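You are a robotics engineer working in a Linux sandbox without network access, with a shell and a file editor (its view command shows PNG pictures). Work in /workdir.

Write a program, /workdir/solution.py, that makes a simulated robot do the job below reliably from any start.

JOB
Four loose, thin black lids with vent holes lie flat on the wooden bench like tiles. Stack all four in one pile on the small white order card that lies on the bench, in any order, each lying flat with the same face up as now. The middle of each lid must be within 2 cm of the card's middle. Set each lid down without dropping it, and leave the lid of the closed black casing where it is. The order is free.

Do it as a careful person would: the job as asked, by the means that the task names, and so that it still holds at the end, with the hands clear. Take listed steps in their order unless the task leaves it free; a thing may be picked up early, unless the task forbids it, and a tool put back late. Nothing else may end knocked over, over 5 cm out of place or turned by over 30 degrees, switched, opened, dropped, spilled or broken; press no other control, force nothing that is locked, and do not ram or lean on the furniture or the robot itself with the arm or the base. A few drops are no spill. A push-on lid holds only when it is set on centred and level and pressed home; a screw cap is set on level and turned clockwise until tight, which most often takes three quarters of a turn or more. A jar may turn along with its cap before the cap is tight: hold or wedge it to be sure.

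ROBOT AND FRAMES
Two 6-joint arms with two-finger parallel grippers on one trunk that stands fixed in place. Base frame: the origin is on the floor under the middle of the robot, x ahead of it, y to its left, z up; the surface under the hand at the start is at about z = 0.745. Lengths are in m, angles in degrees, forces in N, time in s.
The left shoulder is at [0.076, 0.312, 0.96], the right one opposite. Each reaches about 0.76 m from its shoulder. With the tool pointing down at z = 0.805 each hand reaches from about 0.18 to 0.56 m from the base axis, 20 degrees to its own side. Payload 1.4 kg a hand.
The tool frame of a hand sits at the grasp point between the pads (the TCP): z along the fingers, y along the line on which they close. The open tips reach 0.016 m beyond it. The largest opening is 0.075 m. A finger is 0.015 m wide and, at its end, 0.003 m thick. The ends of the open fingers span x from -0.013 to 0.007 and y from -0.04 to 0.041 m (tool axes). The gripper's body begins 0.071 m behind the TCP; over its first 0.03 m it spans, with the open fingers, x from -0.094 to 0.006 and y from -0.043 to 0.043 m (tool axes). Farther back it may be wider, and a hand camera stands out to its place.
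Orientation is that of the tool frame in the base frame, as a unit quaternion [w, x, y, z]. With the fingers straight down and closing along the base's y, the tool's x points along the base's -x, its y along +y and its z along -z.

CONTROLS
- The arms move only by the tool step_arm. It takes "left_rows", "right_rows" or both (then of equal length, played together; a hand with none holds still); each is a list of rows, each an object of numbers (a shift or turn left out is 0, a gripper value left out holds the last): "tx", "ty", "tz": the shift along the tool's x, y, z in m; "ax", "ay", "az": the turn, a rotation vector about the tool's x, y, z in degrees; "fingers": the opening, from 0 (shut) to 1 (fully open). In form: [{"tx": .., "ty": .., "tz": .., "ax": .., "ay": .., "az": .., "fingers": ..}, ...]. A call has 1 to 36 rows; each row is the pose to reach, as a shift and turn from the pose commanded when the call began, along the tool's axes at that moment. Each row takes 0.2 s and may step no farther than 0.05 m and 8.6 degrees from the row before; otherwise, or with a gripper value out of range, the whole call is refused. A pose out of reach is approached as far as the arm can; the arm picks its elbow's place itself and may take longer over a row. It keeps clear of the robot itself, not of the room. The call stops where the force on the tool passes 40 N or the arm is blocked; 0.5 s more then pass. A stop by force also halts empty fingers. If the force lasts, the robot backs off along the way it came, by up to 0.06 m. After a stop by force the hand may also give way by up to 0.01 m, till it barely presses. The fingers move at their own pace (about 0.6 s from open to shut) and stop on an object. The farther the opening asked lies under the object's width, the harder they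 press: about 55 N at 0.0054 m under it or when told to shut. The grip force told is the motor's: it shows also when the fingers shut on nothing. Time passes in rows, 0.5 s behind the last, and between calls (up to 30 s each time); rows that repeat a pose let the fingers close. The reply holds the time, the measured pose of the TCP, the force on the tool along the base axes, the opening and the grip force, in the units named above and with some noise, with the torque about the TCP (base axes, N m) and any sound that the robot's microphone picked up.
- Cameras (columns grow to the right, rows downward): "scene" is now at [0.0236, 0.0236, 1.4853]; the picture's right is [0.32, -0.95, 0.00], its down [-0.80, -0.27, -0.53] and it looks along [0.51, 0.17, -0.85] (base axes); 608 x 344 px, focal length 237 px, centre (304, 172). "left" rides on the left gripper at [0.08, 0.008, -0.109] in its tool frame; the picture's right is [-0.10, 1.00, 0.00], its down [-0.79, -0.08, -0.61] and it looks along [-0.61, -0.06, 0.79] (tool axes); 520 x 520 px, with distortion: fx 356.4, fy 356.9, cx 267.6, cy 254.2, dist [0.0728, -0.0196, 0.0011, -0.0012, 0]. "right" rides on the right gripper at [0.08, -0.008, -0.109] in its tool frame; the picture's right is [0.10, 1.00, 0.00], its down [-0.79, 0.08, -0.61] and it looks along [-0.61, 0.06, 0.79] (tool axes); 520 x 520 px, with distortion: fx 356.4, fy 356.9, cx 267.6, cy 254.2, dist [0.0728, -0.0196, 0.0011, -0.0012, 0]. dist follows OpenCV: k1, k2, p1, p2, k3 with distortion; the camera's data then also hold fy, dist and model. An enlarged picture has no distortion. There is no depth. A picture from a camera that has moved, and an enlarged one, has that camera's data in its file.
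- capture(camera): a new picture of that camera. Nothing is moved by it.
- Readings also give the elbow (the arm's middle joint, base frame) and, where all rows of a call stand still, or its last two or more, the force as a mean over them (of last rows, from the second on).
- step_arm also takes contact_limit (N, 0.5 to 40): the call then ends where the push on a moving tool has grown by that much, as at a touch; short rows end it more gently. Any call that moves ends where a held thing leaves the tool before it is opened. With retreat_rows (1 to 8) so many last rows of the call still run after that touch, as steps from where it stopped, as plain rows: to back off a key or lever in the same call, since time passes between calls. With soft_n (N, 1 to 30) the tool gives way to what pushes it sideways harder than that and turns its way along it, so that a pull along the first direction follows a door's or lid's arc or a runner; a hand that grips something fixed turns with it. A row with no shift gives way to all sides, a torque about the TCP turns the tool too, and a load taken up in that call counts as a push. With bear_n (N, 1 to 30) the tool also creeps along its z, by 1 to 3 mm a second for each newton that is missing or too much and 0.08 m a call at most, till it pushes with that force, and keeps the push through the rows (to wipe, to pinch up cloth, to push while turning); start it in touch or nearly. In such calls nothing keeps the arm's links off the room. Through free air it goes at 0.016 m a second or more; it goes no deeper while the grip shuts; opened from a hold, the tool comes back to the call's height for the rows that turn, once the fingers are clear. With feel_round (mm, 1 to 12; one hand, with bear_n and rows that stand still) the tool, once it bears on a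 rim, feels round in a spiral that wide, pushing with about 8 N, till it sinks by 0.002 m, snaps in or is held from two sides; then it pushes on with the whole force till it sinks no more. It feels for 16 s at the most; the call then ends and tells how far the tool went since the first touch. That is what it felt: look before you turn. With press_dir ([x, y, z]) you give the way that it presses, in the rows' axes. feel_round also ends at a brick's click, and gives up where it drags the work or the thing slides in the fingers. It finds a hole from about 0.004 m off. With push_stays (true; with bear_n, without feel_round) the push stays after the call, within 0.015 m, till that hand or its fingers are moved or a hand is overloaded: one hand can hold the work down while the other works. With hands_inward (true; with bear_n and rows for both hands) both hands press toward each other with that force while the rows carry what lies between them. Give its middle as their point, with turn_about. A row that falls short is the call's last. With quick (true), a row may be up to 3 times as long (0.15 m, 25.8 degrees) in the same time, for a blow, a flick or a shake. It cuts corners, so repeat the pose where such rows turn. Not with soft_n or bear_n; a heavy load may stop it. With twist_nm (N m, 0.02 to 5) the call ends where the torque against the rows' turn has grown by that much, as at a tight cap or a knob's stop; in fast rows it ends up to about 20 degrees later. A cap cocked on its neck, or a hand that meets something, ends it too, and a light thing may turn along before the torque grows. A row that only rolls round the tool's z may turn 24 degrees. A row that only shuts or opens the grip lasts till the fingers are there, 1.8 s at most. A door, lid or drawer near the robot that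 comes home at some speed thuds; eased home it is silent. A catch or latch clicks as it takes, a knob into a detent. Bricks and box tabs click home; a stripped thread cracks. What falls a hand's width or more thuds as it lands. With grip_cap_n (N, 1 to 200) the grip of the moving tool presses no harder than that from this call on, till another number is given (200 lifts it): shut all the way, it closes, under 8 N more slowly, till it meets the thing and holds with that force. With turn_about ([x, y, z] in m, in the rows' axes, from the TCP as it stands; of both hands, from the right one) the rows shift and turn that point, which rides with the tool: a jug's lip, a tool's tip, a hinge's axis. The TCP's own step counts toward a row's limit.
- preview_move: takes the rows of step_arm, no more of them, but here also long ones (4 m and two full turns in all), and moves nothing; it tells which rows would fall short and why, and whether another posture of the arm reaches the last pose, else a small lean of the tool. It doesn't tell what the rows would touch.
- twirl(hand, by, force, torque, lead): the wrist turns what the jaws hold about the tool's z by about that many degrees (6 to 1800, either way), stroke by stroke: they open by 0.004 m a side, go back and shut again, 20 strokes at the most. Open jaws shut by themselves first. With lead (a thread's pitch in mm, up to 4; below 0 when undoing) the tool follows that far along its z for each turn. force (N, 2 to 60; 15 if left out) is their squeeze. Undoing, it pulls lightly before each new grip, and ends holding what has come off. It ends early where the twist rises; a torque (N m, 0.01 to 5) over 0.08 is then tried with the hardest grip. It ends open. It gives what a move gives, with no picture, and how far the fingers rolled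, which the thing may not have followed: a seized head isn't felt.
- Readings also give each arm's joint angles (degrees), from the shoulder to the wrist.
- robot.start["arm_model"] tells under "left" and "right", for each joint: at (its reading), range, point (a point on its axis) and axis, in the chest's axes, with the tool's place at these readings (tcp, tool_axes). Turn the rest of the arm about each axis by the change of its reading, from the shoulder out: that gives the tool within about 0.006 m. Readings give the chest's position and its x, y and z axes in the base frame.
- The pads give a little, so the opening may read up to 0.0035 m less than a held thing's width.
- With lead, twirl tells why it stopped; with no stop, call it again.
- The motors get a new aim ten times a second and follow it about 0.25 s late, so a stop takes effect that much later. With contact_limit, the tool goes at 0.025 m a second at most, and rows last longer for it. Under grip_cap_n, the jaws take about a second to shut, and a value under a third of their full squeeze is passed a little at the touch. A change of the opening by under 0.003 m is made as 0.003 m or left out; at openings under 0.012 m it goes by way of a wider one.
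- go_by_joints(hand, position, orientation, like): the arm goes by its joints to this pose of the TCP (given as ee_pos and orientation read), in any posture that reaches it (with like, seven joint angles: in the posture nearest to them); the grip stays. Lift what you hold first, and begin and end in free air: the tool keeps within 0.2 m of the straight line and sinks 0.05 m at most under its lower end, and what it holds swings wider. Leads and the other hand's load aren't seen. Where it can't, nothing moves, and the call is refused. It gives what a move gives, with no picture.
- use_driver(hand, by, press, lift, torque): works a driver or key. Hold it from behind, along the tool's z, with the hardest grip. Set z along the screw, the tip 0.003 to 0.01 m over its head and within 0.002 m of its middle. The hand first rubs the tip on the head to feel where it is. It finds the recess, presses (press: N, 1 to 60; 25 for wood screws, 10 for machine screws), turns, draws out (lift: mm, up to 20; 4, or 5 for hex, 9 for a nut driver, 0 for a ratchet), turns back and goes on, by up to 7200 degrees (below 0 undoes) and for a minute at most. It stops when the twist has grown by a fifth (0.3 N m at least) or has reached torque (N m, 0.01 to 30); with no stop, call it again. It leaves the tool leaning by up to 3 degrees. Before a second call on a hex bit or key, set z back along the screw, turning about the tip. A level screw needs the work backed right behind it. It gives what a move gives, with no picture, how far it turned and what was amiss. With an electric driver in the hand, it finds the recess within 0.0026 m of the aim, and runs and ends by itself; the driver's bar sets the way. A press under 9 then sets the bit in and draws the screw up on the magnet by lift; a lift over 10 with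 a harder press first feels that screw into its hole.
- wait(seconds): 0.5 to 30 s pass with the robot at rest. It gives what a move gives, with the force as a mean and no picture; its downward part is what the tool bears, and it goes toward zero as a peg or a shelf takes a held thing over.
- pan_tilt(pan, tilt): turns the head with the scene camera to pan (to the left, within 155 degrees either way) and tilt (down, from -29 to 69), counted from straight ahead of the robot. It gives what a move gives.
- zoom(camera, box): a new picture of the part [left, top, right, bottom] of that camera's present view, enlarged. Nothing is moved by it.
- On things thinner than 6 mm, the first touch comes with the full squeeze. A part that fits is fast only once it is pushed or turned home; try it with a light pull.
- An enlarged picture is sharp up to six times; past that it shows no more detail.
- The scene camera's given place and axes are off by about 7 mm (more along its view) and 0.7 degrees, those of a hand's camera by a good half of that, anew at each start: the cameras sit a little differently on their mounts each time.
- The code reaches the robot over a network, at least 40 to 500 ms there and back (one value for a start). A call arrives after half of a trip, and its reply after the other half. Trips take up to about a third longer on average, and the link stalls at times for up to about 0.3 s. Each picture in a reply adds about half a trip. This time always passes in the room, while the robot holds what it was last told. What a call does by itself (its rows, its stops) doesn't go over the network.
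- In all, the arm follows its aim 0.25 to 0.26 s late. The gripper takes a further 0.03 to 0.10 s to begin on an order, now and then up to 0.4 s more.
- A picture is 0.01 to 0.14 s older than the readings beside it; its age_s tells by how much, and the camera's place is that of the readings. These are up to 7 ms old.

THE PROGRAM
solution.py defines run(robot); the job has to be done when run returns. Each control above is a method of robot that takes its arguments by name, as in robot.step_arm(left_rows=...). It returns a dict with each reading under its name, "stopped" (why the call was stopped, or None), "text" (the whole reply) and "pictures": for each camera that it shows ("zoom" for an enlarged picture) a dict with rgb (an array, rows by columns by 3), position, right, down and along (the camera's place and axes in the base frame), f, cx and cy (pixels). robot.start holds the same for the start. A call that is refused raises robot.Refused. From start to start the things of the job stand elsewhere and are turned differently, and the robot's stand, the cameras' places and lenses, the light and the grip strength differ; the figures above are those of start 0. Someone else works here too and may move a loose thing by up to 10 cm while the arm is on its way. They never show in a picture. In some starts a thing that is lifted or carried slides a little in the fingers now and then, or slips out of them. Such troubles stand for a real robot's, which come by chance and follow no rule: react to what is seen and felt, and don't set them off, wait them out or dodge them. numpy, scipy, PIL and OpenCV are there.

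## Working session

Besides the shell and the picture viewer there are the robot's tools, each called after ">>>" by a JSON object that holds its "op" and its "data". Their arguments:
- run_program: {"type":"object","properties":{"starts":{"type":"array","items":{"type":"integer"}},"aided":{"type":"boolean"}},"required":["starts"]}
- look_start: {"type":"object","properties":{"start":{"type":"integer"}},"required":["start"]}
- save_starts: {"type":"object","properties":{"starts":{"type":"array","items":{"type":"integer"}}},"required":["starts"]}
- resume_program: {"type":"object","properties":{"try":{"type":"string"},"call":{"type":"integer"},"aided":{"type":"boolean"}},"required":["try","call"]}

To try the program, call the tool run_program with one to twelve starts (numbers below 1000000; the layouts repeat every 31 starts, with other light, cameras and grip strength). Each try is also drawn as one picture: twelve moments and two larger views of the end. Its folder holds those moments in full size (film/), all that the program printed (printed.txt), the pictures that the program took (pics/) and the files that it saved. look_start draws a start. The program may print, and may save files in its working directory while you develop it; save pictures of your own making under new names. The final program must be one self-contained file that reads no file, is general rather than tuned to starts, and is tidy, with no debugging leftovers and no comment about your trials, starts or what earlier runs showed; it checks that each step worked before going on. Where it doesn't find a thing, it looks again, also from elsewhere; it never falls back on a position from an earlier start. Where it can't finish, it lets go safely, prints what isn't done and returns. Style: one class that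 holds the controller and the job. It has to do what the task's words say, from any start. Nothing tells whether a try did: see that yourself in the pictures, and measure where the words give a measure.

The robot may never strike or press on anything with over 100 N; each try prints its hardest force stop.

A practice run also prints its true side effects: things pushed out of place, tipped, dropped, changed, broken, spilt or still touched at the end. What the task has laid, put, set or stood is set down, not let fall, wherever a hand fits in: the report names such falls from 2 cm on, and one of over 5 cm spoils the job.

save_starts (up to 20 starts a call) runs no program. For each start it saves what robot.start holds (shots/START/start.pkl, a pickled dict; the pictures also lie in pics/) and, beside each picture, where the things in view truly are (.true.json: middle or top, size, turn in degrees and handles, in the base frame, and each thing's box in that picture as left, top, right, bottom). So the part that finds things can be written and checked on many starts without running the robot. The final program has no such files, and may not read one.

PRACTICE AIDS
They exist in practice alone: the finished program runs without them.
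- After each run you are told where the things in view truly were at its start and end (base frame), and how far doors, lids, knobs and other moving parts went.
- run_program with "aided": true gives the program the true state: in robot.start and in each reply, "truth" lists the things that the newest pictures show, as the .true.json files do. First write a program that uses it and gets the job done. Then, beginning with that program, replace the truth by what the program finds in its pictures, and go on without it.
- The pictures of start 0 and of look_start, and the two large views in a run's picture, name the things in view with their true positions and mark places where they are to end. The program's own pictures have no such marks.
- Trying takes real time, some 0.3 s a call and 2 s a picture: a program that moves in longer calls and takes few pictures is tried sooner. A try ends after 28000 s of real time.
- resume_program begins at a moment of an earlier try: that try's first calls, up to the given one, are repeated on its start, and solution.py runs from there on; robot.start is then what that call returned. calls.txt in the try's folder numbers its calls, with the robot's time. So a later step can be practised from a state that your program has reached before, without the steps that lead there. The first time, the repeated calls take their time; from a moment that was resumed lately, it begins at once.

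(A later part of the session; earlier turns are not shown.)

```bash
cd /workdir; mkdir -p src; cat > src/vision.py <<'E'
"""Stack the four loose vented lids on the order card.

The scene camera finds the lids and the card. The arm's readings are too coarse for a
68 mm lid in a 75 mm opening, so each grasp and each set-down is steered by the hand
camera, which fits the outline of the lid or the card relative to the fingertips.

Poses are 4 x 4 matrices. The frame of a lid or the card sits in the middle of its
underside, x along its length and z up. A hand's pose is that of the point between the
fingertips' lowest corners, with the tool's axes.
"""
from types import SimpleNamespace

import cv2
import numpy as np
from scipy.optimize import least_squares
from scipy.spatial.transform import Rotation

BENCH_Z = 0.745
LID = np.array([0.125, 0.068, 0.003])
CARD = np.array([0.127, 0.076, 0.0])
OPENING = 0.075
TIP = np.array([0.0055, 0.0, 0.016])     # the fingertips' corner on the camera's side, tool axes
DOWN = np.diag([-1.0, 1.0, -1.0, 1.0])
CELL = 0.001                             # side of a map's cell


# ---------------------------------------------------------------- geometry

def frame(shift=(0, 0, 0), turn=(0, 0, 0)):
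    """Pose from a shift and a rotation vector in degrees."""
    pose = np.eye(4)
    pose[:3, :3] = Rotation.from_rotvec(np.array(turn, float), degrees=True).as_matrix()
    pose[:3, 3] = shift
    return pose


def on_bench(x, y, yaw):
    return frame((x, y, BENCH_Z), (0, 0, yaw))


def turn_of(pose):
    return Rotation.from_matrix(pose[:3, :3]).as_rotvec(degrees=True)


def yaw_of(pose):
    """Direction of a rectangle's length, from -90 to 90 degrees."""
    return (np.degrees(np.arctan2(pose[1, 0], pose[0, 0])) + 90) % 180 - 90


def tilt_of(pose):
    return np.degrees(np.arccos(np.clip(pose[2, 2], -1, 1)))


def seen_from(origin, pose):
    return np.linalg.solve(origin, pose)


def apart(a, b):
    return np.linalg.norm(a[:2, 3] - b[:2, 3])


def apply(pose, points):
    return np.asarray(points) @ pose[:3, :3].T + pose[:3, 3]


def grid(half_x, half_y, z=0.0, cell=CELL):
    """Points of a plane; the rows of the array run along y, its columns along x."""
    nx, ny = int(round(half_x / cell)), int(round(half_y / cell))
    x, y = np.meshgrid(np.arange(-nx, nx + 1) * cell, np.arange(-ny, ny + 1) * cell)
    return np.dstack([x, y, np.full_like(x, z)])


def covers(pose, size, points, margin=0.0):
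    """Which points lie within a rectangle's footprint."""
    local = apply(np.linalg.inv(pose), points)
    return np.all(np.abs(local[..., :2]) <= size[:2] / 2 + margin, axis=-1)


def corners(pose, size, margin=0.0):
    a, b = size[:2] / 2 + margin
    return apply(pose, [(x, y, z) for x in (-a, a) for y in (-b, b) for z in (0, size[2])])


# ---------------------------------------------------------------- pictures

def make_view(picture):
    """A picture with its camera; 'clear' marks the pixels that nothing known hides."""
    pose = np.eye(4)
    axes = np.column_stack([picture["right"], picture["down"], picture["along"]])
    pose[:3, :3] = Rotation.from_matrix(axes).as_matrix()
    pose[:3, 3] = picture["position"]
    rgb = np.asarray(picture["rgb"], np.float32)
    return SimpleNamespace(
        rgb=rgb, grey=rgb.mean(axis=2), clear=np.ones(rgb.shape[:2], np.float32), pose=pose,
        focal=np.array([picture["f"], picture.get("fy", picture["f"])]),
        centre=np.array([picture["cx"], picture["cy"]]) - 0.5,
        dist=picture.get("dist", np.zeros(5)))


def project(view, points):
    local = (np.asarray(points) - view.pose[:3, 3]) @ view.pose[:3, :3]
    x, y = np.moveaxis(local[..., :2] / np.maximum(local[..., 2:], 0.005), -1, 0)
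    k1, k2, p1, p2, k3 = view.dist
    r2 = np.minimum(x * x + y * y, 1.5)
    radial = 1 + r2 * (k1 + r2 * (k2 + r2 * k3))
    u = x * radial + 2 * p1 * x * y + p2 * (r2 + 2 * x * x)
    v = y * radial + 2 * p2 * x * y + p1 * (r2 + 2 * y * y)
    return np.stack([u, v], axis=-1) * view.focal + view.centre


def sample(view, image, points):
    """An image's values at an array of points, and which of the points are in sight."""
    pixels = project(view, points).astype(np.float32)
    return (cv2.remap(image, pixels, None, cv2.INTER_LINEAR),
            cv2.remap(view.clear, pixels, None, cv2.INTER_LINEAR) > 0.99)


def hide(view, points):
    """Mark what the convex body with these corners hides."""
    hull = cv2.convexHull(np.round(project(view, points)).astype(np.int32))
    cv2.fillConvexPoly(view.clear, hull, 0)


def blueness(rgb):
    """Low for wood and high for the white card, in light and in shade."""
    return np.log((rgb[..., 2] + 8) / (rgb[..., 0] + 8))


def make_map(view, pose, half_x, half_y, z=0.0):
    """The plane round a pose as seen from above, sorted into black, white and wood."""
    points = apply(pose, grid(half_x, half_y, z))
    rgb, known = sample(view, view.rgb, points)
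    grey, blue = rgb.mean(axis=2), blueness(cv2.blur(rgb, (3, 3)))
    lit = known & (grey > 0.6 * np.percentile(grey[known], 90)) if known.any() else known
    wood_blue = np.percentile(blue[lit], 30) if lit.any() else 0.0
    wood_grey = np.median(grey[lit & (blue <= wood_blue + 0.05)]) if lit.any() else 1.0
    black = known & (grey < 0.42 * wood_grey)
    pale = blue > wood_blue + 0.22
    return SimpleNamespace(
        pose=pose, points=points, known=known, shade=grey / wood_grey, black=black,
        white=known & pale & (grey > 0.85 * wood_grey), wood=known & ~black & ~pale)


def match_rectangles(chart, filled, size, yaws, least):
    """Poses, best first, at which a rectangle lies on 'filled' with its rim against other
    things. Each comes with its score, which is 1 for a rectangle that is free all round."""
    signed = np.where(filled, 1, -1).astype(np.float32) * chart.known
    signed = cv2.blur(signed, (3, 3))[::2, ::2]
    points = grid(0.084, 0.084, cell=2 * CELL)
    scores = []
    for yaw in yaws:
        core, body, outer = (covers(frame(turn=(0, 0, yaw)), size, points, margin)
                             for margin in (-0.006, 0, 0.006))
        rim, ring = body & ~core, outer & ~body
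        kernel = 0.4 * rim / rim.sum() + 0.2 * core / core.sum() - 0.4 * ring / ring.sum()
        scores.append(cv2.filter2D(signed, -1, kernel.astype(np.float32),
                                   borderType=cv2.BORDER_CONSTANT))
    best, which = np.max(scores, axis=0), np.argmax(scores, axis=0)
    peaks = (best >= cv2.dilate(best, np.ones((7, 7)))) & (best > least)
    middle = (np.array(filled.shape) - 1) / 2
    found = []
    for row, column in np.argwhere(peaks):
        y, x = (2 * np.array([row, column]) - middle) * CELL
        pose = chart.pose @ frame((x, y, 0), (0, 0, yaws[which[row, column]]))
        found.append((best[row, column], pose))
    return sorted(found, key=lambda match: -match[0])


def outline(view, pose, size):
    """Points along a flat box's silhouette and their outward directions, in its frame."""
    eye = seen_from(pose, view.pose)[:3, 3]
    points, normals = [], []
    for axis, sign in ((0, -1), (0, 1), (1, -1), (1, 1)):
        normal, along = sign * np.eye(3)[axis], np.eye(3)[1 - axis]
        height = 0 if eye @ normal > size[axis] / 2 else size[2]
        half = size[1 - axis] / 2 - 0.003
        for place in np.linspace(-half, half, int(half / 0.001)):
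            points.append(normal * size[axis] / 2 + along * place + (0, 0, height))
            normals.append(normal)
    return np.array(points), np.array(normals)


def steepest(profiles):
    """For each row, the fractional index at which it rises most, and that rise."""
    rise = np.gradient(cv2.GaussianBlur(profiles, (7, 1), 1.2), axis=1)
    index = np.clip(np.argmax(rise, axis=1), 1, rise.shape[1] - 2)
    before, peak, after = (rise[np.arange(len(rise)), index + k] for k in (-1, 0, 1))
    shift = 0.5 * (after - before) / np.maximum(2 * peak - before - after, 1e-6)
    return index + np.clip(shift, -1, 1), peak


def find_edges(view, pose, size, reach):
    """The silhouette's points that have a lid's or the card's edge within reach: the
    points, their outward directions and the edge's pixels."""
    points, normals = outline(view, pose, size)
    offsets = np.linspace(-reach, reach, 41)
    rgb, known = sample(view, view.rgb, apply(pose, points[:, None] + normals[:, None] * offsets[:, None]))
    index, _ = steepest(rgb.mean(axis=2) if size[2] else -rgb[..., 2])
    edges = points + normals * np.interp(index, np.arange(len(offsets)), offsets)[:, None]
    flanks = np.array([-0.0025, -0.002, -0.0015, 0.0015, 0.002, 0.0025])
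    rgb, beside = sample(view, view.rgb, apply(pose, edges[:, None] + normals[:, None] * flanks[:, None]))
    inner, outer = rgb[:, :3].mean(axis=1), rgb[:, 3:].mean(axis=1)
    if size[2]:
        good = outer.mean(axis=1) > 1.6 * inner.mean(axis=1) + 10
    else:
        good = (blueness(inner) > blueness(outer) + 0.1) & (outer[:, 0] > 0.45 * inner[:, 0])
    good &= known.all(axis=1) & beside.all(axis=1) & (index > 2) & (index < len(offsets) - 3)
    return points[good], normals[good], project(view, apply(pose, edges[good]))


def fit_rectangle(view, pose, size, reaches, level=False):
    """Fit a lid's or the card's outline to the picture's edges, in its own plane only if
    level. Gives the pose and, for the near, far, right and left side, the share that fits."""
    spread = np.array([0.01, 0.01, 1e-6, 1e-3, 1e-3, 6] if level else [0.01, 0.01, 0.01, 4, 4, 6])
    for reach in reaches:
        points, normals, pixels = find_edges(view, pose, size, reach)
        if len(points) < 20:
            return pose, np.zeros(4)
        along = (project(view, apply(pose, points + 0.001 * np.cross(normals, (0, 0, 1))))
                 - project(view, apply(pose, points)))
        across = along[:, ::-1] * (1, -1) / np.linalg.norm(along, axis=1)[:, None]

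        def moved(step):
            return pose @ frame(*np.split(step * spread, 2))

        def misfit(step):
            gaps = np.sum((project(view, apply(moved(step), points)) - pixels) * across, axis=1)
            return np.concatenate([gaps, 0.3 * step])

        step = least_squares(misfit, np.zeros(6), loss="soft_l1", ftol=1e-4).x
        step = least_squares(misfit, step, loss="cauchy", f_scale=0.7, ftol=1e-5).x
        fitting = normals[np.abs(misfit(step)[:-6]) < 1.0]
        pose = moved(step)
    sides = np.array([(-1, 0, 0), (1, 0, 0), (0, -1, 0), (0, 1, 0)]).T
    return pose, (fitting @ sides > 0.5).sum(axis=0) / (outline(view, pose, size)[1] @ sides > 0.5).sum(axis=0)
E
cat > t1.py <<'E'
import sys,pickle,glob,time
sys.path.insert(0,'src')
from vision import *
np.set_printoptions(precision=2,suppress=True,linewidth=200)
ims=[]
for f in sorted(glob.glob('runs/00[45]_*/log.pkl')):
    L=pickle.load(open(f,'rb'))
    T=[r for t,r,_,_ in L if t=='wide'][0]['truth']
    for tag,r,last,C in L:
        if tag=='wide':
            v=make_view(r['pictures']['zoom'])
            t0=time.time()
            m=make_map(v,on_bench(.5,-.03,0),.28,.55,0.002)
            im=np.dstack([m.white*255,m.wood*128+m.white*255,(~m.black)*200]).astype(np.uint8)
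            ims.append(im)
            for sc,p in match_rectangles(m,m.white,CARD,np.arange(-90,90,6),.5)[:1]:
                q,s=fit_rectangle(v,p,CARD,(.008,.005),True)
                print('card',round(sc,2),q[:2,3]*1e3,round(yaw_of(q),1),s,[(t['centre'],t['yaw']) for t in T if 'card' in t['name']],round(time.time()-t0,2))
        if tag[:2] in('hi','lo'):
            h=tag[2:];v=make_view(r['pictures'][h])
            lid=min([t for t in T if t['name']=='vented lid'],key=lambda t:np.linalg.norm(np.array(t['centre'][:2])-C[h][0][:2]))
            P=on_bench(*lid['centre'][:2],lid['yaw']+90)
            t0=time.time()
            m=make_map(v,P,.13,.11,.002)
            sc,p=match_rectangles(m,m.black,LID,np.arange(-12,13,3),.2)[0]
            q,s=fit_rectangle(v,p,LID,(.008,.004,.002))
            d=seen_from(P,q)
            print(f[5:16],tag,round(sc,2),seen_from(P,p)[:2,3]*1e3,d[:3,3]*1e3,turn_of(d),s,round(time.time()-t0,2))
cv2.imwrite('pics/a.png',cv2.resize(np.hstack(ims),None,fx=.6,fy=.6,interpolation=cv2.INTER_AREA))
E
python3 t1.py
```

```text
card 0.85 [444.14  58.03] -18.7 [1.   0.26 1.   1.  ] [([0.442, 0.065, 0.745], -19.0)] 0.38
004_start0/ hiright 0.77 [6. 6.] [5.57 6.62 0.84] [ 0.38 -0.69 -0.33] [0.   1.   0.98 0.95] 0.05
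004_start0/ loright 0.77 [6. 8.] [3.36 6.85 1.48] [ 0.07 -1.24 -0.4 ] [0.45 1.   1.   0.97] 0.05
004_start0/ hileft 0.68 [14. -4.] [-0.12 -3.67  8.23] [-0.3  -2.78 -1.18] [0.   1.   0.86 0.81] 0.05
004_start0/ loleft 0.66 [18. -4.] [-2.68 -4.19  8.18] [-0.07 -2.79 -1.21] [0.   1.   1.   0.97] 0.05
card 0.89 [457.22 -55.26] -53.7 [1. 1. 1. 1.] [([0.45, -0.05, 0.745], 126.0)] 0.32
005_start15 hiright 0.65 [-4. -0.] [ 0.42  1.41 -4.53] [0.96 0.08 0.16] [0.   1.   0.93 1.  ] 0.05
005_start15 loright 0.71 [-2.  2.] [-0.26  1.27 -4.19] [ 0.6  -0.08  0.17] [0.39 1.   1.   1.  ] 0.05
005_start15 hileft 0.7 [ 14. -16.] [  7.32 -16.1    1.79] [-2.31 -2.75 -0.02] [0.   1.   0.93 0.86] 0.05
005_start15 loleft 0.72 [ 14. -16.] [  5.05 -14.41   2.02] [-2.41 -2.82  0.05] [0.58 1.   1.   1.  ] 0.05
card 0.84 [539.85  78.36] 5.3 [1.   0.09 0.98 0.98] [([0.516, 0.08, 0.745], 5.0)] 0.31
005_start16 hiright 0.69 [ 0. -4.] [-1.1  -4.77  1.45] [-1.3   1.81  1.44] [0.   1.   0.93 0.98] 0.05
005_start16 loright 0.82 [ 0. -4.] [-0.55 -3.43  1.76] [-1.73  1.39  1.4 ] [0.55 1.   1.   1.  ] 0.05
005_start16 hileft 0.56 [-4. -0.] [ 3.04 -1.37 -5.54] [-0.49  1.42 -1.07] [0.   1.   0.85 0.8 ] 0.05
005_start16 loleft 0.63 [-4. -2.] [ 3.94 -1.18 -5.02] [-0.45  1.23 -1.04] [0.   1.   1.   0.98] 0.05
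card 0.81 [365.26  80.7 ] -33.4 [0.85 1.   0.97 1.  ] [([0.367, 0.07, 0.745], 147.0)] 0.28
005_start17 hiright 0.67 [-4. -6.] [-0.63 -5.74 -2.52] [-1.3   2.41  0.68] [0.   1.   0.92 0.97] 0.05
005_start17 loright 0.71 [-2. -4.] [ 0.45 -4.   -2.23] [-0.99  2.12  0.73] [0.48 1.   1.   1.  ] 0.05
005_start17 hileft 0.73 [ 18. -10.] [  6.26 -10.22   3.98] [ 0.07 -3.48  2.64] [0.   1.   0.95 0.86] 0.05
005_start17 loleft 0.72 [ 18. -10.] [  3.6 -10.    3.7] [ 0.13 -3.41  2.71] [0.58 1.   1.   1.  ] 0.05
card 0.85 [460.96 -19.59] 76.9 [1. 1. 1. 1.] [([0.467, -0.006, 0.745], -102.0)] 0.33
005_start8/ hiright 0.72 [-4. -6.] [-4.58 -6.24  2.77] [ 0.01  2.23 -2.25] [0.   1.   0.88 0.97] 0.05
005_start8/ loright 0.78 [-2. -6.] [-3.32 -6.12  2.82] [ 0.23  2.08 -2.27] [0.   1.   0.97 1.  ] 0.05
005_start8/ hileft 0.52 [16. 68.] [25.39 71.85 -6.46] [-0.32  1.82 -4.26] [0.   1.   0.15 0.83] 0.05
005_start8/ loleft 0.54 [-10.   4.] [-2.03  3.   -3.71] [ 0.34  2.27 -3.72] [0.   1.   1.   0.14] 0.05
```

View /workdir/pics/a.png

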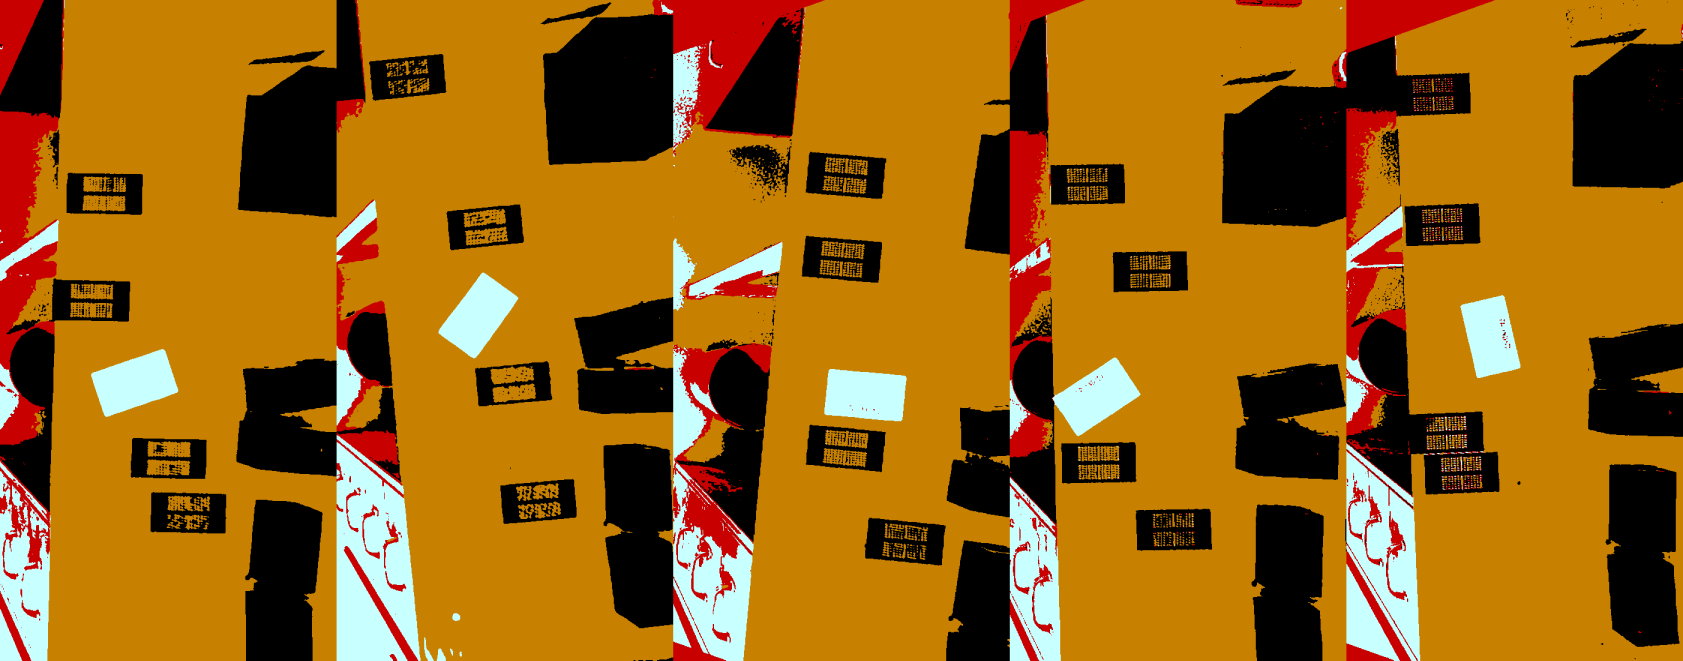

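```bash
cd /workdir; cat >> src/vision.py <<'E'


def hide_gripper(view, hand_pose, width):
    """Mark what the fingers and the gripper's body hide from the hand camera."""
    sections = ((0.001, -0.013, 0.0045), (-0.028, -0.041, 0.012), (-0.085, -0.1, 0.045))
    for side in (-1, 1):
        rings = [[(x, side * (width / 2 + y), z) for x in (0.002, back) for y in (-0.0007, thick)]
                 for z, back, thick in sections]
        for lower, upper in zip(rings, rings[1:]):
            hide(view, apply(hand_pose, lower + upper))
    hide(view, apply(hand_pose, [(0.01, y, z) for y in (-0.07, 0.07) for z in (-0.083, -0.13)]))


def find_fingertip(view, hand_pose, y):
    """Pixel of the corner of the fingertip at y, or None unless it stands out clearly."""
    points = apply(hand_pose, grid(0.024, 0.018, cell=0.0002) * (1, np.sign(y), 1) + (0, y, 0))
    grey, known = sample(view, view.grey, points)
    grey = cv2.GaussianBlur(grey, (0, 0), 0.8)
    finger, ground = np.percentile(grey, (8, 60))
    if not known.all() or ground < 1.6 * finger + 10:
        return None
    dark = grey < 0.55 * finger + 0.45 * ground
    _, labels, stats, _ = cv2.connectedComponentsWithStats(dark.astype(np.uint8))
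    dark = labels == 1 + np.argmax(stats[1:, cv2.CC_STAT_AREA])
    thickness = dark.sum(axis=0)
    end = np.flatnonzero(thickness >= 4)[-1]
    if not 45 < end < dark.shape[1] - 10 or not 10 < thickness[end - 15] < 32:
        return None
    inner = np.argmax(dark[:, end - 40:end - 10], axis=0)
    if np.ptp(inner) > 5 or inner.min() < 5:
        return None
    row = inner.mean() - 0.5
    return project(view, points[0, end] + row * (points[1, end] - points[0, end]))


def fit_mount(view, hand_pose, width):
    """The correction of a hand camera's pose that puts the fingertips where they are seen."""
    sides = (-width / 2, width / 2)
    pixels = [find_fingertip(view, hand_pose, y) for y in sides]
    if any(pixel is None for pixel in pixels):
        return None
    tips = apply(hand_pose, [(0, y, 0) for y in sides])
    spread = np.array([0.003, 0.003, 0.004, 0.3, 0.3, 0.3])

    def misfit(step):
        moved = SimpleNamespace(**{**vars(view), "pose": view.pose @ frame(*np.split(step * spread, 2))})
        return np.concatenate([(project(moved, tips) - pixels).ravel(), 0.7 * step])

    step = least_squares(misfit, np.zeros(6)).x
    return frame(*np.split(step * spread, 2)) if np.abs(step).max() < 4.5 else None
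E
cat > t2.py <<'E'
import sys,pickle,glob,time
sys.path.insert(0,'src')
from vision import *
np.set_printoptions(precision=2,suppress=True,linewidth=200)
def hp(r,h):
    P=np.eye(4);q=r[h+'_orientation'];P[:3,:3]=Rotation.from_quat(q[1:]+q[:1]).as_matrix();P[:3,3]=r[h+'_ee_pos'];return P@frame(TIP)
ims=[]
for h in ('left','right'):
    A=[]
    for s in range(20):
        r=pickle.load(open(f'shots/{s}/start.pkl','rb'))
        v=make_view(r['pictures'][h]);P=hp(r,h)
        c=fit_mount(v,P,.0751)
        if c is not None:
            A.append(np.r_[c[:3,3]*1e3,turn_of(c),seen_from(P,v.pose)[:3,3]*1e3])
            if len(A)<4:
                v.pose=v.pose@c;hide_gripper(v,P,.0751)
                im=v.rgb.copy();im[...,0]+=60*(1-v.clear);ims.append(im.clip(0,255).astype(np.uint8))
    A=np.array(A);print(h,len(A),A.mean(0),A.std(0))
for f in sorted(glob.glob('runs/00[45]_*/log.pkl')):
    L=pickle.load(open(f,'rb'))
    for tag,r,last,C in L:
        if tag[:2] in('hi','lo','ti'):
            h='left' if 'left' in tag else 'right';v=make_view(list(r['pictures'].values())[0])
            c=fit_mount(v,hp(last,h),.0751)
            if c is not None: print(f[5:16],tag,c[:3,3]*1e3,turn_of(c))
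cv2.imwrite('pics/a.png',np.vstack([np.hstack(ims[:3]),np.hstack(ims[3:])])[...,::-1])
E
python3 t2.py
```

```text
left 15 [   0.53   -0.29    2.86    0.      0.02    0.01   74.09    6.78 -125.66] [2.46 2.31 3.65 0.06 0.07 0.13 0.15 0.14 0.18]
right 2 [  -0.2     1.13    2.24   -0.03    0.     -0.07   74.11   -9.05 -124.6 ] [1.11 1.13 3.11 0.02 0.03 0.   0.18 0.32 0.03]
004_start0/ hiright [-0.24 -2.45  0.95] [ 0.06 -0.02  0.06]
005_start15 hiright [ 0.91  2.31 -0.76] [-0.06  0.03  0.  ]
005_start15 hileft [ 0.65  0.54 -3.46] [-0.01  0.02  0.  ]
005_start16 hileft [ 1.24  0.59 -2.67] [ 0.   -0.    0.26]
005_start16 loleft [ 1.38  0.06 -2.43] [0.02 0.   0.26]
005_start17 hiright [1.9  0.14 0.04] [-0.01  0.03  0.14]Traceback (most recent call last):
  File "/workdir/t2.py", line 27, in <module>
    cv2.imwrite('pics/a.png',np.vstack([np.hstack(ims[:3]),np.hstack(ims[3:])])[...,::-1])
                             ~~~~~~~~~^^^^^^^^^^^^^^^^^^^^^^^^^^^^^^^^^^^^^^^^^
    return _nx.concatenate(arrs, 0, dtype=dtype, casting=casting)
           ~~~~~~~~~~~~~~~^^^^^^^^^^^^^^^^^^^^^^^^^^^^^^^^^^^^^^^
ValueError: all the input array dimensions except for the concatenation axis must match exactly, but along dimension 1, the array at index 0 has size 1560 and the array at index 1 has size 1040
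```

View /workdir/pics/a.png

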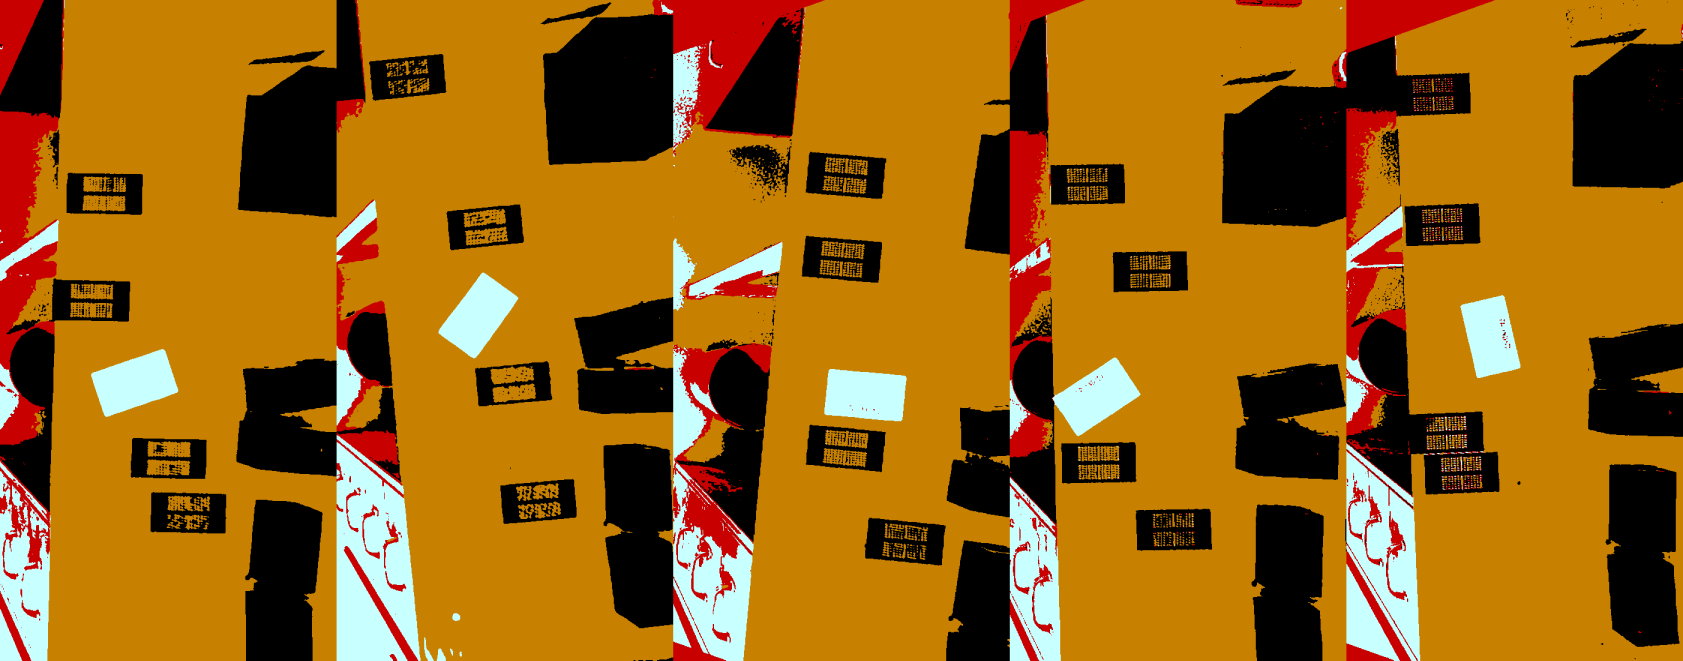

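```bash
cd /workdir; cat > t3.py <<'E'
exec(open('t2.py').read().split('ims=[]')[0])
rows=[]
for h in ('left','right'):
  for y in (-.0375,.0375):
    row=[]
    for s in range(10):
        r=pickle.load(open(f'shots/{s}/start.pkl','rb'))
        v=make_view(r['pictures'][h]);P=hp(r,h)
        im,_=sample(v,v.rgb,apply(P, grid(0.024, 0.018, cell=0.0003) * (1, np.sign(y), 1) + (0, y, 0)))
        im=im.astype(np.uint8).copy()
        cv2.circle(im,(150,10),5,(0,255,0) if find_fingertip(v,P,y) is not None else (255,0,0),-1)
        row.append(im)
    rows.append(np.hstack(row))
ims=[]
for s,h in ((0,'left'),(1,'left'),(3,'left')):
    r=pickle.load(open(f'shots/{s}/start.pkl','rb'));v=make_view(r['pictures'][h]);P=hp(r,h);c=fit_mount(v,P,.0751)
    if c is not None: v.pose=v.pose@c
    hide_gripper(v,P,.0751);im=v.rgb.copy();im[...,0]+=60*(1-v.clear);ims.append(im.clip(0,255).astype(np.uint8))
a=np.vstack(rows);b=np.hstack(ims);b=np.pad(b,((0,0),(0,a.shape[1]-b.shape[1]),(0,0)))
cv2.imwrite('pics/a.png',np.vstack([a,b])[...,::-1])
E
python3 t3.py
```

```text
(no output)
```

View /workdir/pics/a.png

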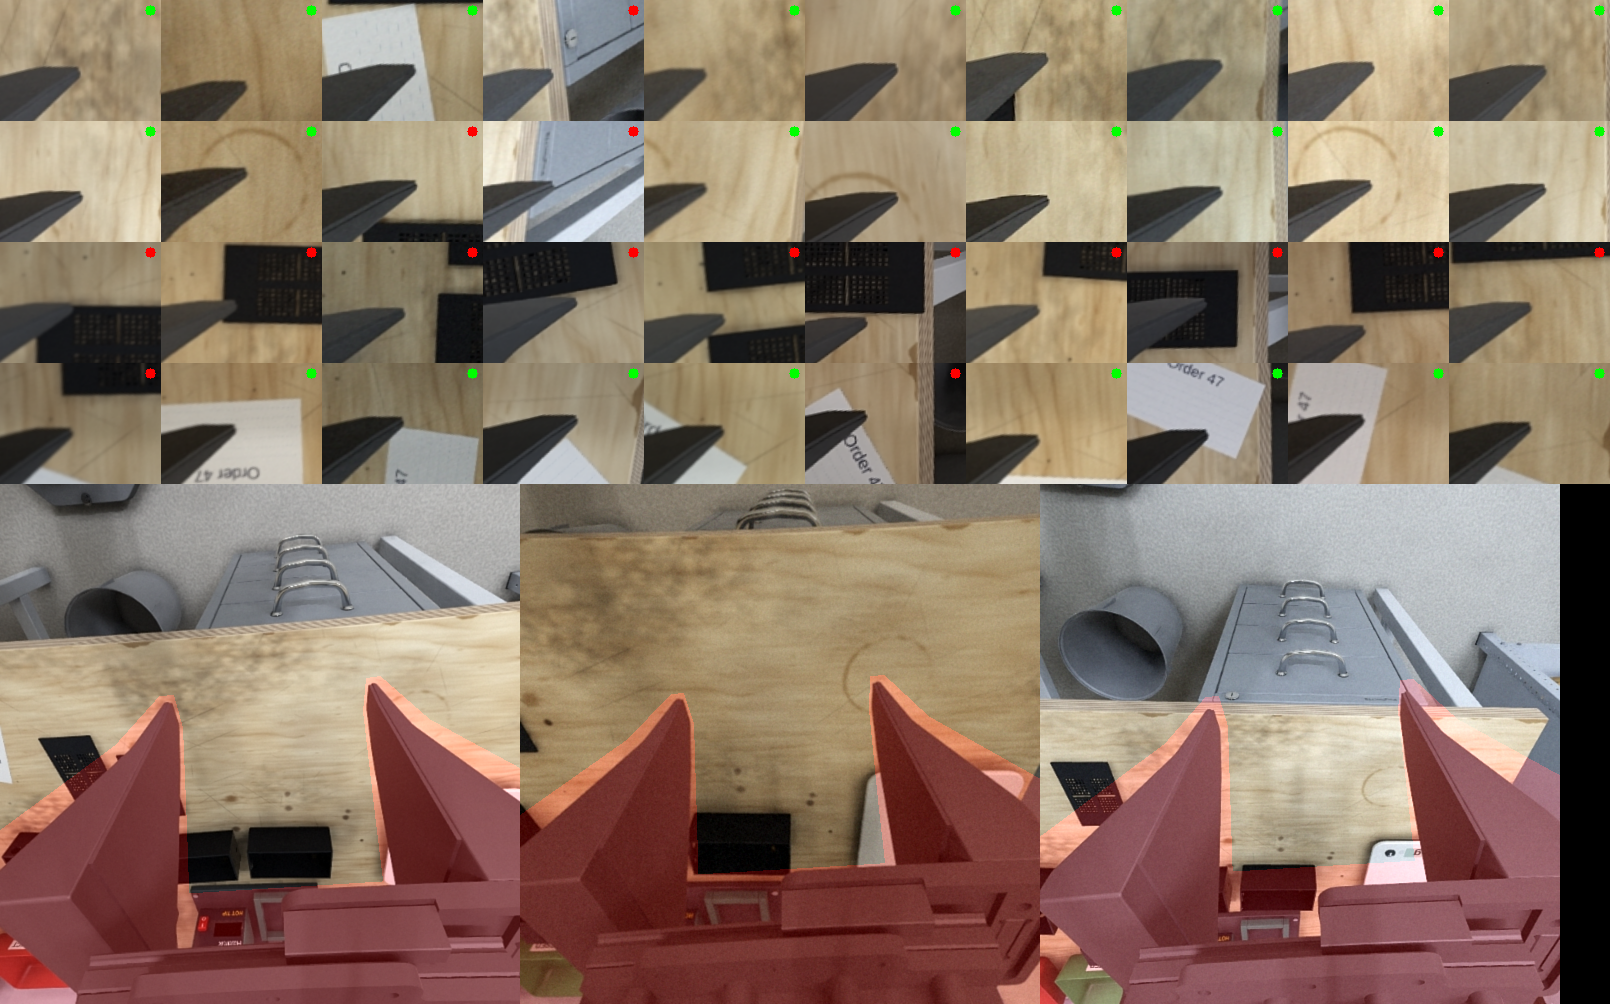

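```bash
cd /workdir; python3 - <<'E'
s=open('src/vision.py').read()
s=s.replace("""    grey, known = sample(view, view.grey, points)
    grey = cv2.GaussianBlur(grey, (0, 0), 0.8)
    finger, ground = np.percentile(grey, (8, 60))
""","""    rgb, known = sample(view, points)
    red = cv2.GaussianBlur(rgb[..., 0], (0, 0), 0.8)
    finger, ground = np.percentile(red, (7, 60))
""").replace("dark = grey < 0.55","dark = red < 0.55")
s=s.replace("sample(view, view.rgb, ","sample(view, ").replace("def sample(view, image, points)","def sample(view, points)").replace("cv2.remap(image, pixels","cv2.remap(view.rgb, pixels").replace("An image's values at","The picture's colours at").replace("rgb=rgb, grey=rgb.mean(axis=2), ","rgb=rgb, ")
s=s.replace('''def fit_rectangle(view, pose, size, reaches, level=False):
    """Fit a lid's or the card's outline to the picture's edges, in its own plane only if
    level. Gives the pose and, for the near, far, right and left side, the share that fits."""
    spread = np.array([0.01, 0.01, 1e-6, 1e-3, 1e-3, 6] if level else [0.01, 0.01, 0.01, 4, 4, 6])
''','''def fit_rectangle(view, pose, size, reaches, spread):
    """Fit a lid's or the card's outline to the picture's edges. Gives the pose and, for the
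    near, far, right and left side, the share of it that lies on an edge."""
''')
s=s.replace('''CELL = 0.001                             # side of a map's cell
''','''CELL = 0.001                             # side of a map's cell

# How far a fit may shift (m) and turn (degrees) a rectangle, in its own axes.
FREE = np.array([0.01, 0.01, 0.01, 4, 4, 6])
FLAT = np.array([0.01, 0.01, 1e-6, 1e-3, 1e-3, 6])
PINCHED = np.array([0.01, 1e-6, 1e-6, 1e-3, 8, 1e-3])

SIDE = {"left": 1, "right": -1}
LID_COUNT = 4
MAX_LEAN = 30            # the fingers point outward by up to this to reach far things
MAX_STRETCH = 0.955      # of the arm's length
CARRY_HEIGHT = 0.026
PINCH = 0.060            # opening asked for to hold a lid
ON_PILE = 0.012          # a lid this near the card's middle is left where it is
''')
s+='''

def find_bench(chart):
    """Which cells of the scene camera's map lie beyond the bench's front edge."""
    woody = (chart.wood * np.minimum(chart.shade, 1)).astype(np.float32)
    rise = cv2.filter2D(woody, -1, np.repeat([[-1.0, 1.0]], 12, axis=1))
    rise *= cv2.erode(chart.known.astype(np.uint8), np.ones((1, 27)))
    rows, columns = np.arange(len(rise)), np.arange(rise.shape[1])
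    lines = []
    for slope in np.tan(np.radians(np.arange(-20, 20.1, 0.5))):
        shift = np.round(slope * (rows - rows.mean())).astype(int)[:, None]
        score = np.take_along_axis(rise[::8], np.clip(columns + shift[::8], 0, columns[-1]), axis=1).sum(axis=0)
        lines.append((score.max(), np.argmax(score) + shift))
    return columns > max(lines, key=lambda line: line[0])[1] + 0.006 / CELL


def shares(chart, pose, size, margins, *layers):
    """Each layer's mean over the visible part of a band along a rectangle's outline."""
    points = grid(*(size[:2] / 2 + margins[1]), cell=2 * CELL)
    return [read_map(chart, layer, apply(pose, points[~covers(np.eye(4), size, points, margins[0])]))
            for layer in layers]


def read_map(chart, layer, points):
    """A layer's mean over those of the points that are in sight; 0 if there are none."""
    local = apply(np.linalg.inv(chart.pose), points).reshape(-1, 3)
    cells = np.round(local[:, 1::-1] / CELL + (np.array(layer.shape) - 1) / 2).astype(int)
    cells = tuple(cells[np.all((cells >= 0) & (cells < layer.shape), axis=1)].T)
    values = layer[cells][chart.known[cells]]
    return float(values.mean()) if len(values) else 0.0


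def band(pose, size, inner, outer):
    """Points of a band along a rectangle's outline, between two margins."""
    points = grid(*(size[:2] / 2 + outer), cell=2 * CELL)
    return apply(pose, points[~covers(np.eye(4), size, points, inner)])


def vent_glow(chart, lid):
    """How much brighter a lid's vents are than its plain ends."""
    vents = np.vstack([grid(0.032, 0.008) + (0, y, 0) for y in (-0.016, 0.016)])
    ends = np.vstack([grid(0.005, 0.026) + (x, 0, 0) for x in (-0.051, 0.051)])
    return read_map(chart, chart.shade, apply(lid, vents)) - read_map(chart, chart.shade, apply(lid, ends))


def find_lids(view, chart, open_bench):
    """The lids on the scene camera's map. A black rectangle counts if the bench shows
    through its vents, or if it lies where nothing but lids and the card lay at first."""
    lids, unclaimed = [], chart.black.copy()
    for _, lid in match_rectangles(chart, chart.black, LID, np.arange(-90, 90, 5), 0.42):
        body = apply(lid, grid(*(LID[:2] / 2 - 0.003), cell=2 * CELL))
        if (read_map(chart, chart.bench, body) < 0.5
                or read_map(chart, chart.black, band(lid, LID, -0.007, -0.003)) < 0.8
                or read_map(chart, unclaimed, body) < 0.06
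                or vent_glow(chart, lid) < 0.035 and read_map(chart, open_bench, body) < 0.9):
            continue
        lid, sides = fit_rectangle(view, lid, LID, (0.006, 0.005), FLAT)
        if sides.sum() > 1.2:
            lids.append(on_bench(*lid[:2, 3], yaw_of(lid)))
            unclaimed &= ~covers(lid, LID, chart.points, 0.004)
    return lids


def find_card(view, chart, yaws, spread):
    """The card on a map, where lids may cover most of it, or None."""
    covered = cv2.morphologyEx(chart.black.astype(np.uint8), cv2.MORPH_CLOSE, np.ones((9, 9)))
    bare = SimpleNamespace(pose=chart.pose, known=chart.known & (cv2.dilate(covered, np.ones((5, 5))) == 0))
    for _, card in match_rectangles(bare, chart.white, CARD, yaws, 0.25)[:8]:
        card, sides = fit_rectangle(view, card, CARD, (0.006, 0.004, 0.003), spread)
        if ((sides > 0.08).sum() >= 3
                and read_map(bare, chart.white, band(card, CARD, -1, -0.003)) > 0.7
                and read_map(bare, chart.white, band(card, CARD, 0.004, 0.01)) < 0.25):
            return card
    return None
'''
a=s.index("def shares(");b=s.index("def read_map(")
s=s[:a]+s[b:]
open('src/vision.py','w').write(s)
E
cat > t4.py <<'E'
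exec(open('t2.py').read().split('ims=[]')[0])
def one(name,pic,T):
    v=make_view(pic);t0=time.time()
    m=make_map(v,on_bench(.52,0,0),.32,.7,0.002)
    m.bench=find_bench(m);m.white&=cv2.dilate(m.bench.astype(np.uint8),np.ones((1,41)))>0
    lids=find_lids(v,m,np.zeros_like(m.black))
    c=find_card(v,m,np.arange(-90,90,5),FLAT)
    def err(p,n): return min((p[:2,3]-t['centre'][:2] for t in T if n in t['name']),key=np.linalg.norm).round(3)*1e3
    print(name,'edge',m.points[700,np.argmax(m.bench[700]),0].round(3),'card',None if c is None else err(c,'card'),len(lids),*[f"{err(l,'vented')} {vent_glow(m,l):.2f}" for l in lids],round(time.time()-t0,1),
     'other glow %.3f'%max([vent_glow(m,p) for s,p in match_rectangles(m,m.black,LID,np.arange(-90,90,5),.42) if np.linalg.norm(err(p,'vented'))>90 and read_map(m,m.black,band(p,LID,-.007,-.003))>.8]+[0]))
for f in sorted(glob.glob('runs/00[45]_*/log.pkl')):
    L=pickle.load(open(f,'rb'))
    r=[r for t,r,_,_ in L if t=='wide'][0]
    one(f[5:16],r['pictures']['zoom'],r['truth'])
import json
for s in range(20):
    r=pickle.load(open(f'shots/{s}/start.pkl','rb'))
    one(s,r['pictures']['scene'],json.load(open(f'shots/{s}/pics/000_scene.true.json'))['things'])
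E
python3 t4.py
```

```text
004_start0/ edge 0.319 card [ 2. -7.] 5 [  5. -15.] 0.36 [ 4. -4.] 0.31 [ 3. -9.] 0.35 [ 4. -5.] 0.37 [158. -51.] 0.09 1.1 other glow 0.090
005_start15 edge 0.316 card [ 7. -5.] 6 [ 8. -5.] 0.26 [ 8. -5.] 0.31 [ 8. -5.] 0.33 [ 7. -5.] 0.39 [152. -20.] 0.09 [158. -58.] 0.07 1.0 other glow 0.093
005_start16 edge 0.393 card [23. -2.] 5 [26.  4.] 0.22 [ 26. -11.] 0.29 [25. -7.] 0.29 [24.  1.] 0.37 [ 141. -113.] 0.11 1.0 other glow 0.144
005_start17 edge 0.298 card [-2. 11.] 5 [ 1. 12.] 0.22 [-2. 11.] 0.31 [-3. 14.] 0.28 [ 0. 11.] 0.42 [ 143. -143.] 0.08 1.0 other glow 0.083
005_start8/ edge 0.328 card [ -6. -14.] 6 [ -8. -11.] 0.24 [-12.  -9.] 0.19 [ -1. -15.] 0.28 [274. -75.] 0.09 [ -4. -14.] 0.33 [ 281. -111.] 0.07 1.0 other glow 0.084
0 edge 0.322 card [ 6. -9.] 4 [  7. -11.] 0.32 [  7. -17.] 0.17 [165. -53.] 0.10 [175. -93.] 0.08 0.9 other glow 0.101
1 edge 0.307 card [12. -3.] 5 [11. -3.] 0.26 [12. -2.] 0.26 [11. -5.] 0.25 [11. -4.] 0.31 [195. -87.] 0.10 1.0 other glow 0.095
2 edge 0.307 card [10.  7.] 2 [13.  2.] 0.26 [13.  3.] 0.32 0.8 other glow 0.019
3 edge 0.387 card None 4 [10. -5.] 0.19 [14.  9.] 0.25 [12.  7.] 0.30 [11. -1.] 0.15 1.0 other glow 0.123
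4 edge 0.332 card [-8.  3.] 6 [-9.  2.] 0.23 [-8.  3.] 0.33 [-6.  3.] 0.27 [-9.  2.] 0.21 [116.  -2.] 0.11 [121. -39.] 0.09 1.0 other glow 0.107
5 edge 0.371 card [-4.  2.] 5 [-3.  4.] 0.18 [-6.  0.] 0.28 [-5.  1.] 0.36 [ 185. -123.] 0.08 [ 197. -159.] 0.07 1.0 other glow 0.086
6 edge 0.307 card [-4. -9.] 1 [187. -15.] 0.11 0.8 other glow 0.106
7 edge 0.354 card [10.  3.] 6 [11.  6.] 0.23 [12.  5.] 0.32 [12.  2.] 0.11 [169. -39.] 0.09 [12.  5.] 0.11 [170. -76.] 0.09 1.0 other glow 0.135
8 edge 0.326 card [ -8. -16.] 4 [-10. -13.] 0.25 [-13. -11.] 0.18 [ -4. -18.] 0.32 [270. -77.] 0.08 0.9 other glow 0.078
9 edge 0.388 card [12.  5.] 5 [14.  7.] 0.21 [12.  4.] 0.19 [11.  4.] 0.17 [12.  6.] 0.34 [233.  10.] 0.05 0.9 other glow 0.035
10 edge 0.36 card [-2. 11.] 2 [-1. 10.] 0.20 [114. -79.] 0.10 0.8 other glow 0.104
11 edge 0.321 card [ 9. -4.] 5 [ 3. -1.] 0.28 [13. -7.] 0.28 [ 5. -3.] 0.27 [10. -6.] 0.39 [191. -31.] 0.06 1.0 other glow 0.047
12 edge 0.339 card [-6.  7.] 3 [-3.  9.] 0.12 [195. -26.] 0.00 [135. -52.] 0.05 0.9 other glow 0.040
13 edge 0.333 card [-8. -3.] 3 [-9. -5.] 0.16 [-12.  -6.] 0.18 [160. -66.] 0.10 0.8 other glow 0.098
14 edge 0.327 card [-15.   6.] 2 [223.  75.] 0.09 [175.  10.] 0.10 0.9 other glow 0.206
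15 edge 0.311 card [ 3. -7.] 2 [ 5. -7.] 0.21 [148. -21.] 0.11 0.8 other glow 0.105
16 edge 0.394 card [24.  2.] 5 [29.  8.] 0.25 [26. -5.] 0.28 [26.  5.] 0.38 [27. -8.] 0.22 [ 144. -110.] 0.12 1.0 other glow 0.123
17 edge 0.3 card [ 1. 11.] 4 [ 4. 12.] 0.20 [-1. 13.] 0.28 [ 3. 12.] 0.35 [ 146. -142.] 0.09 1.0 other glow 0.086
18 edge 0.354 card [ 4. -1.] 2 [ 2. -4.] 0.24 [ 181. -106.] 0.12 0.8 other glow 0.114
19 edge 0.321 card [-4. -5.] 3 [-4. -3.] 0.34 [-1. -8.] 0.14 [ 140. -133.] 0.08 0.9 other glow 0.085
```

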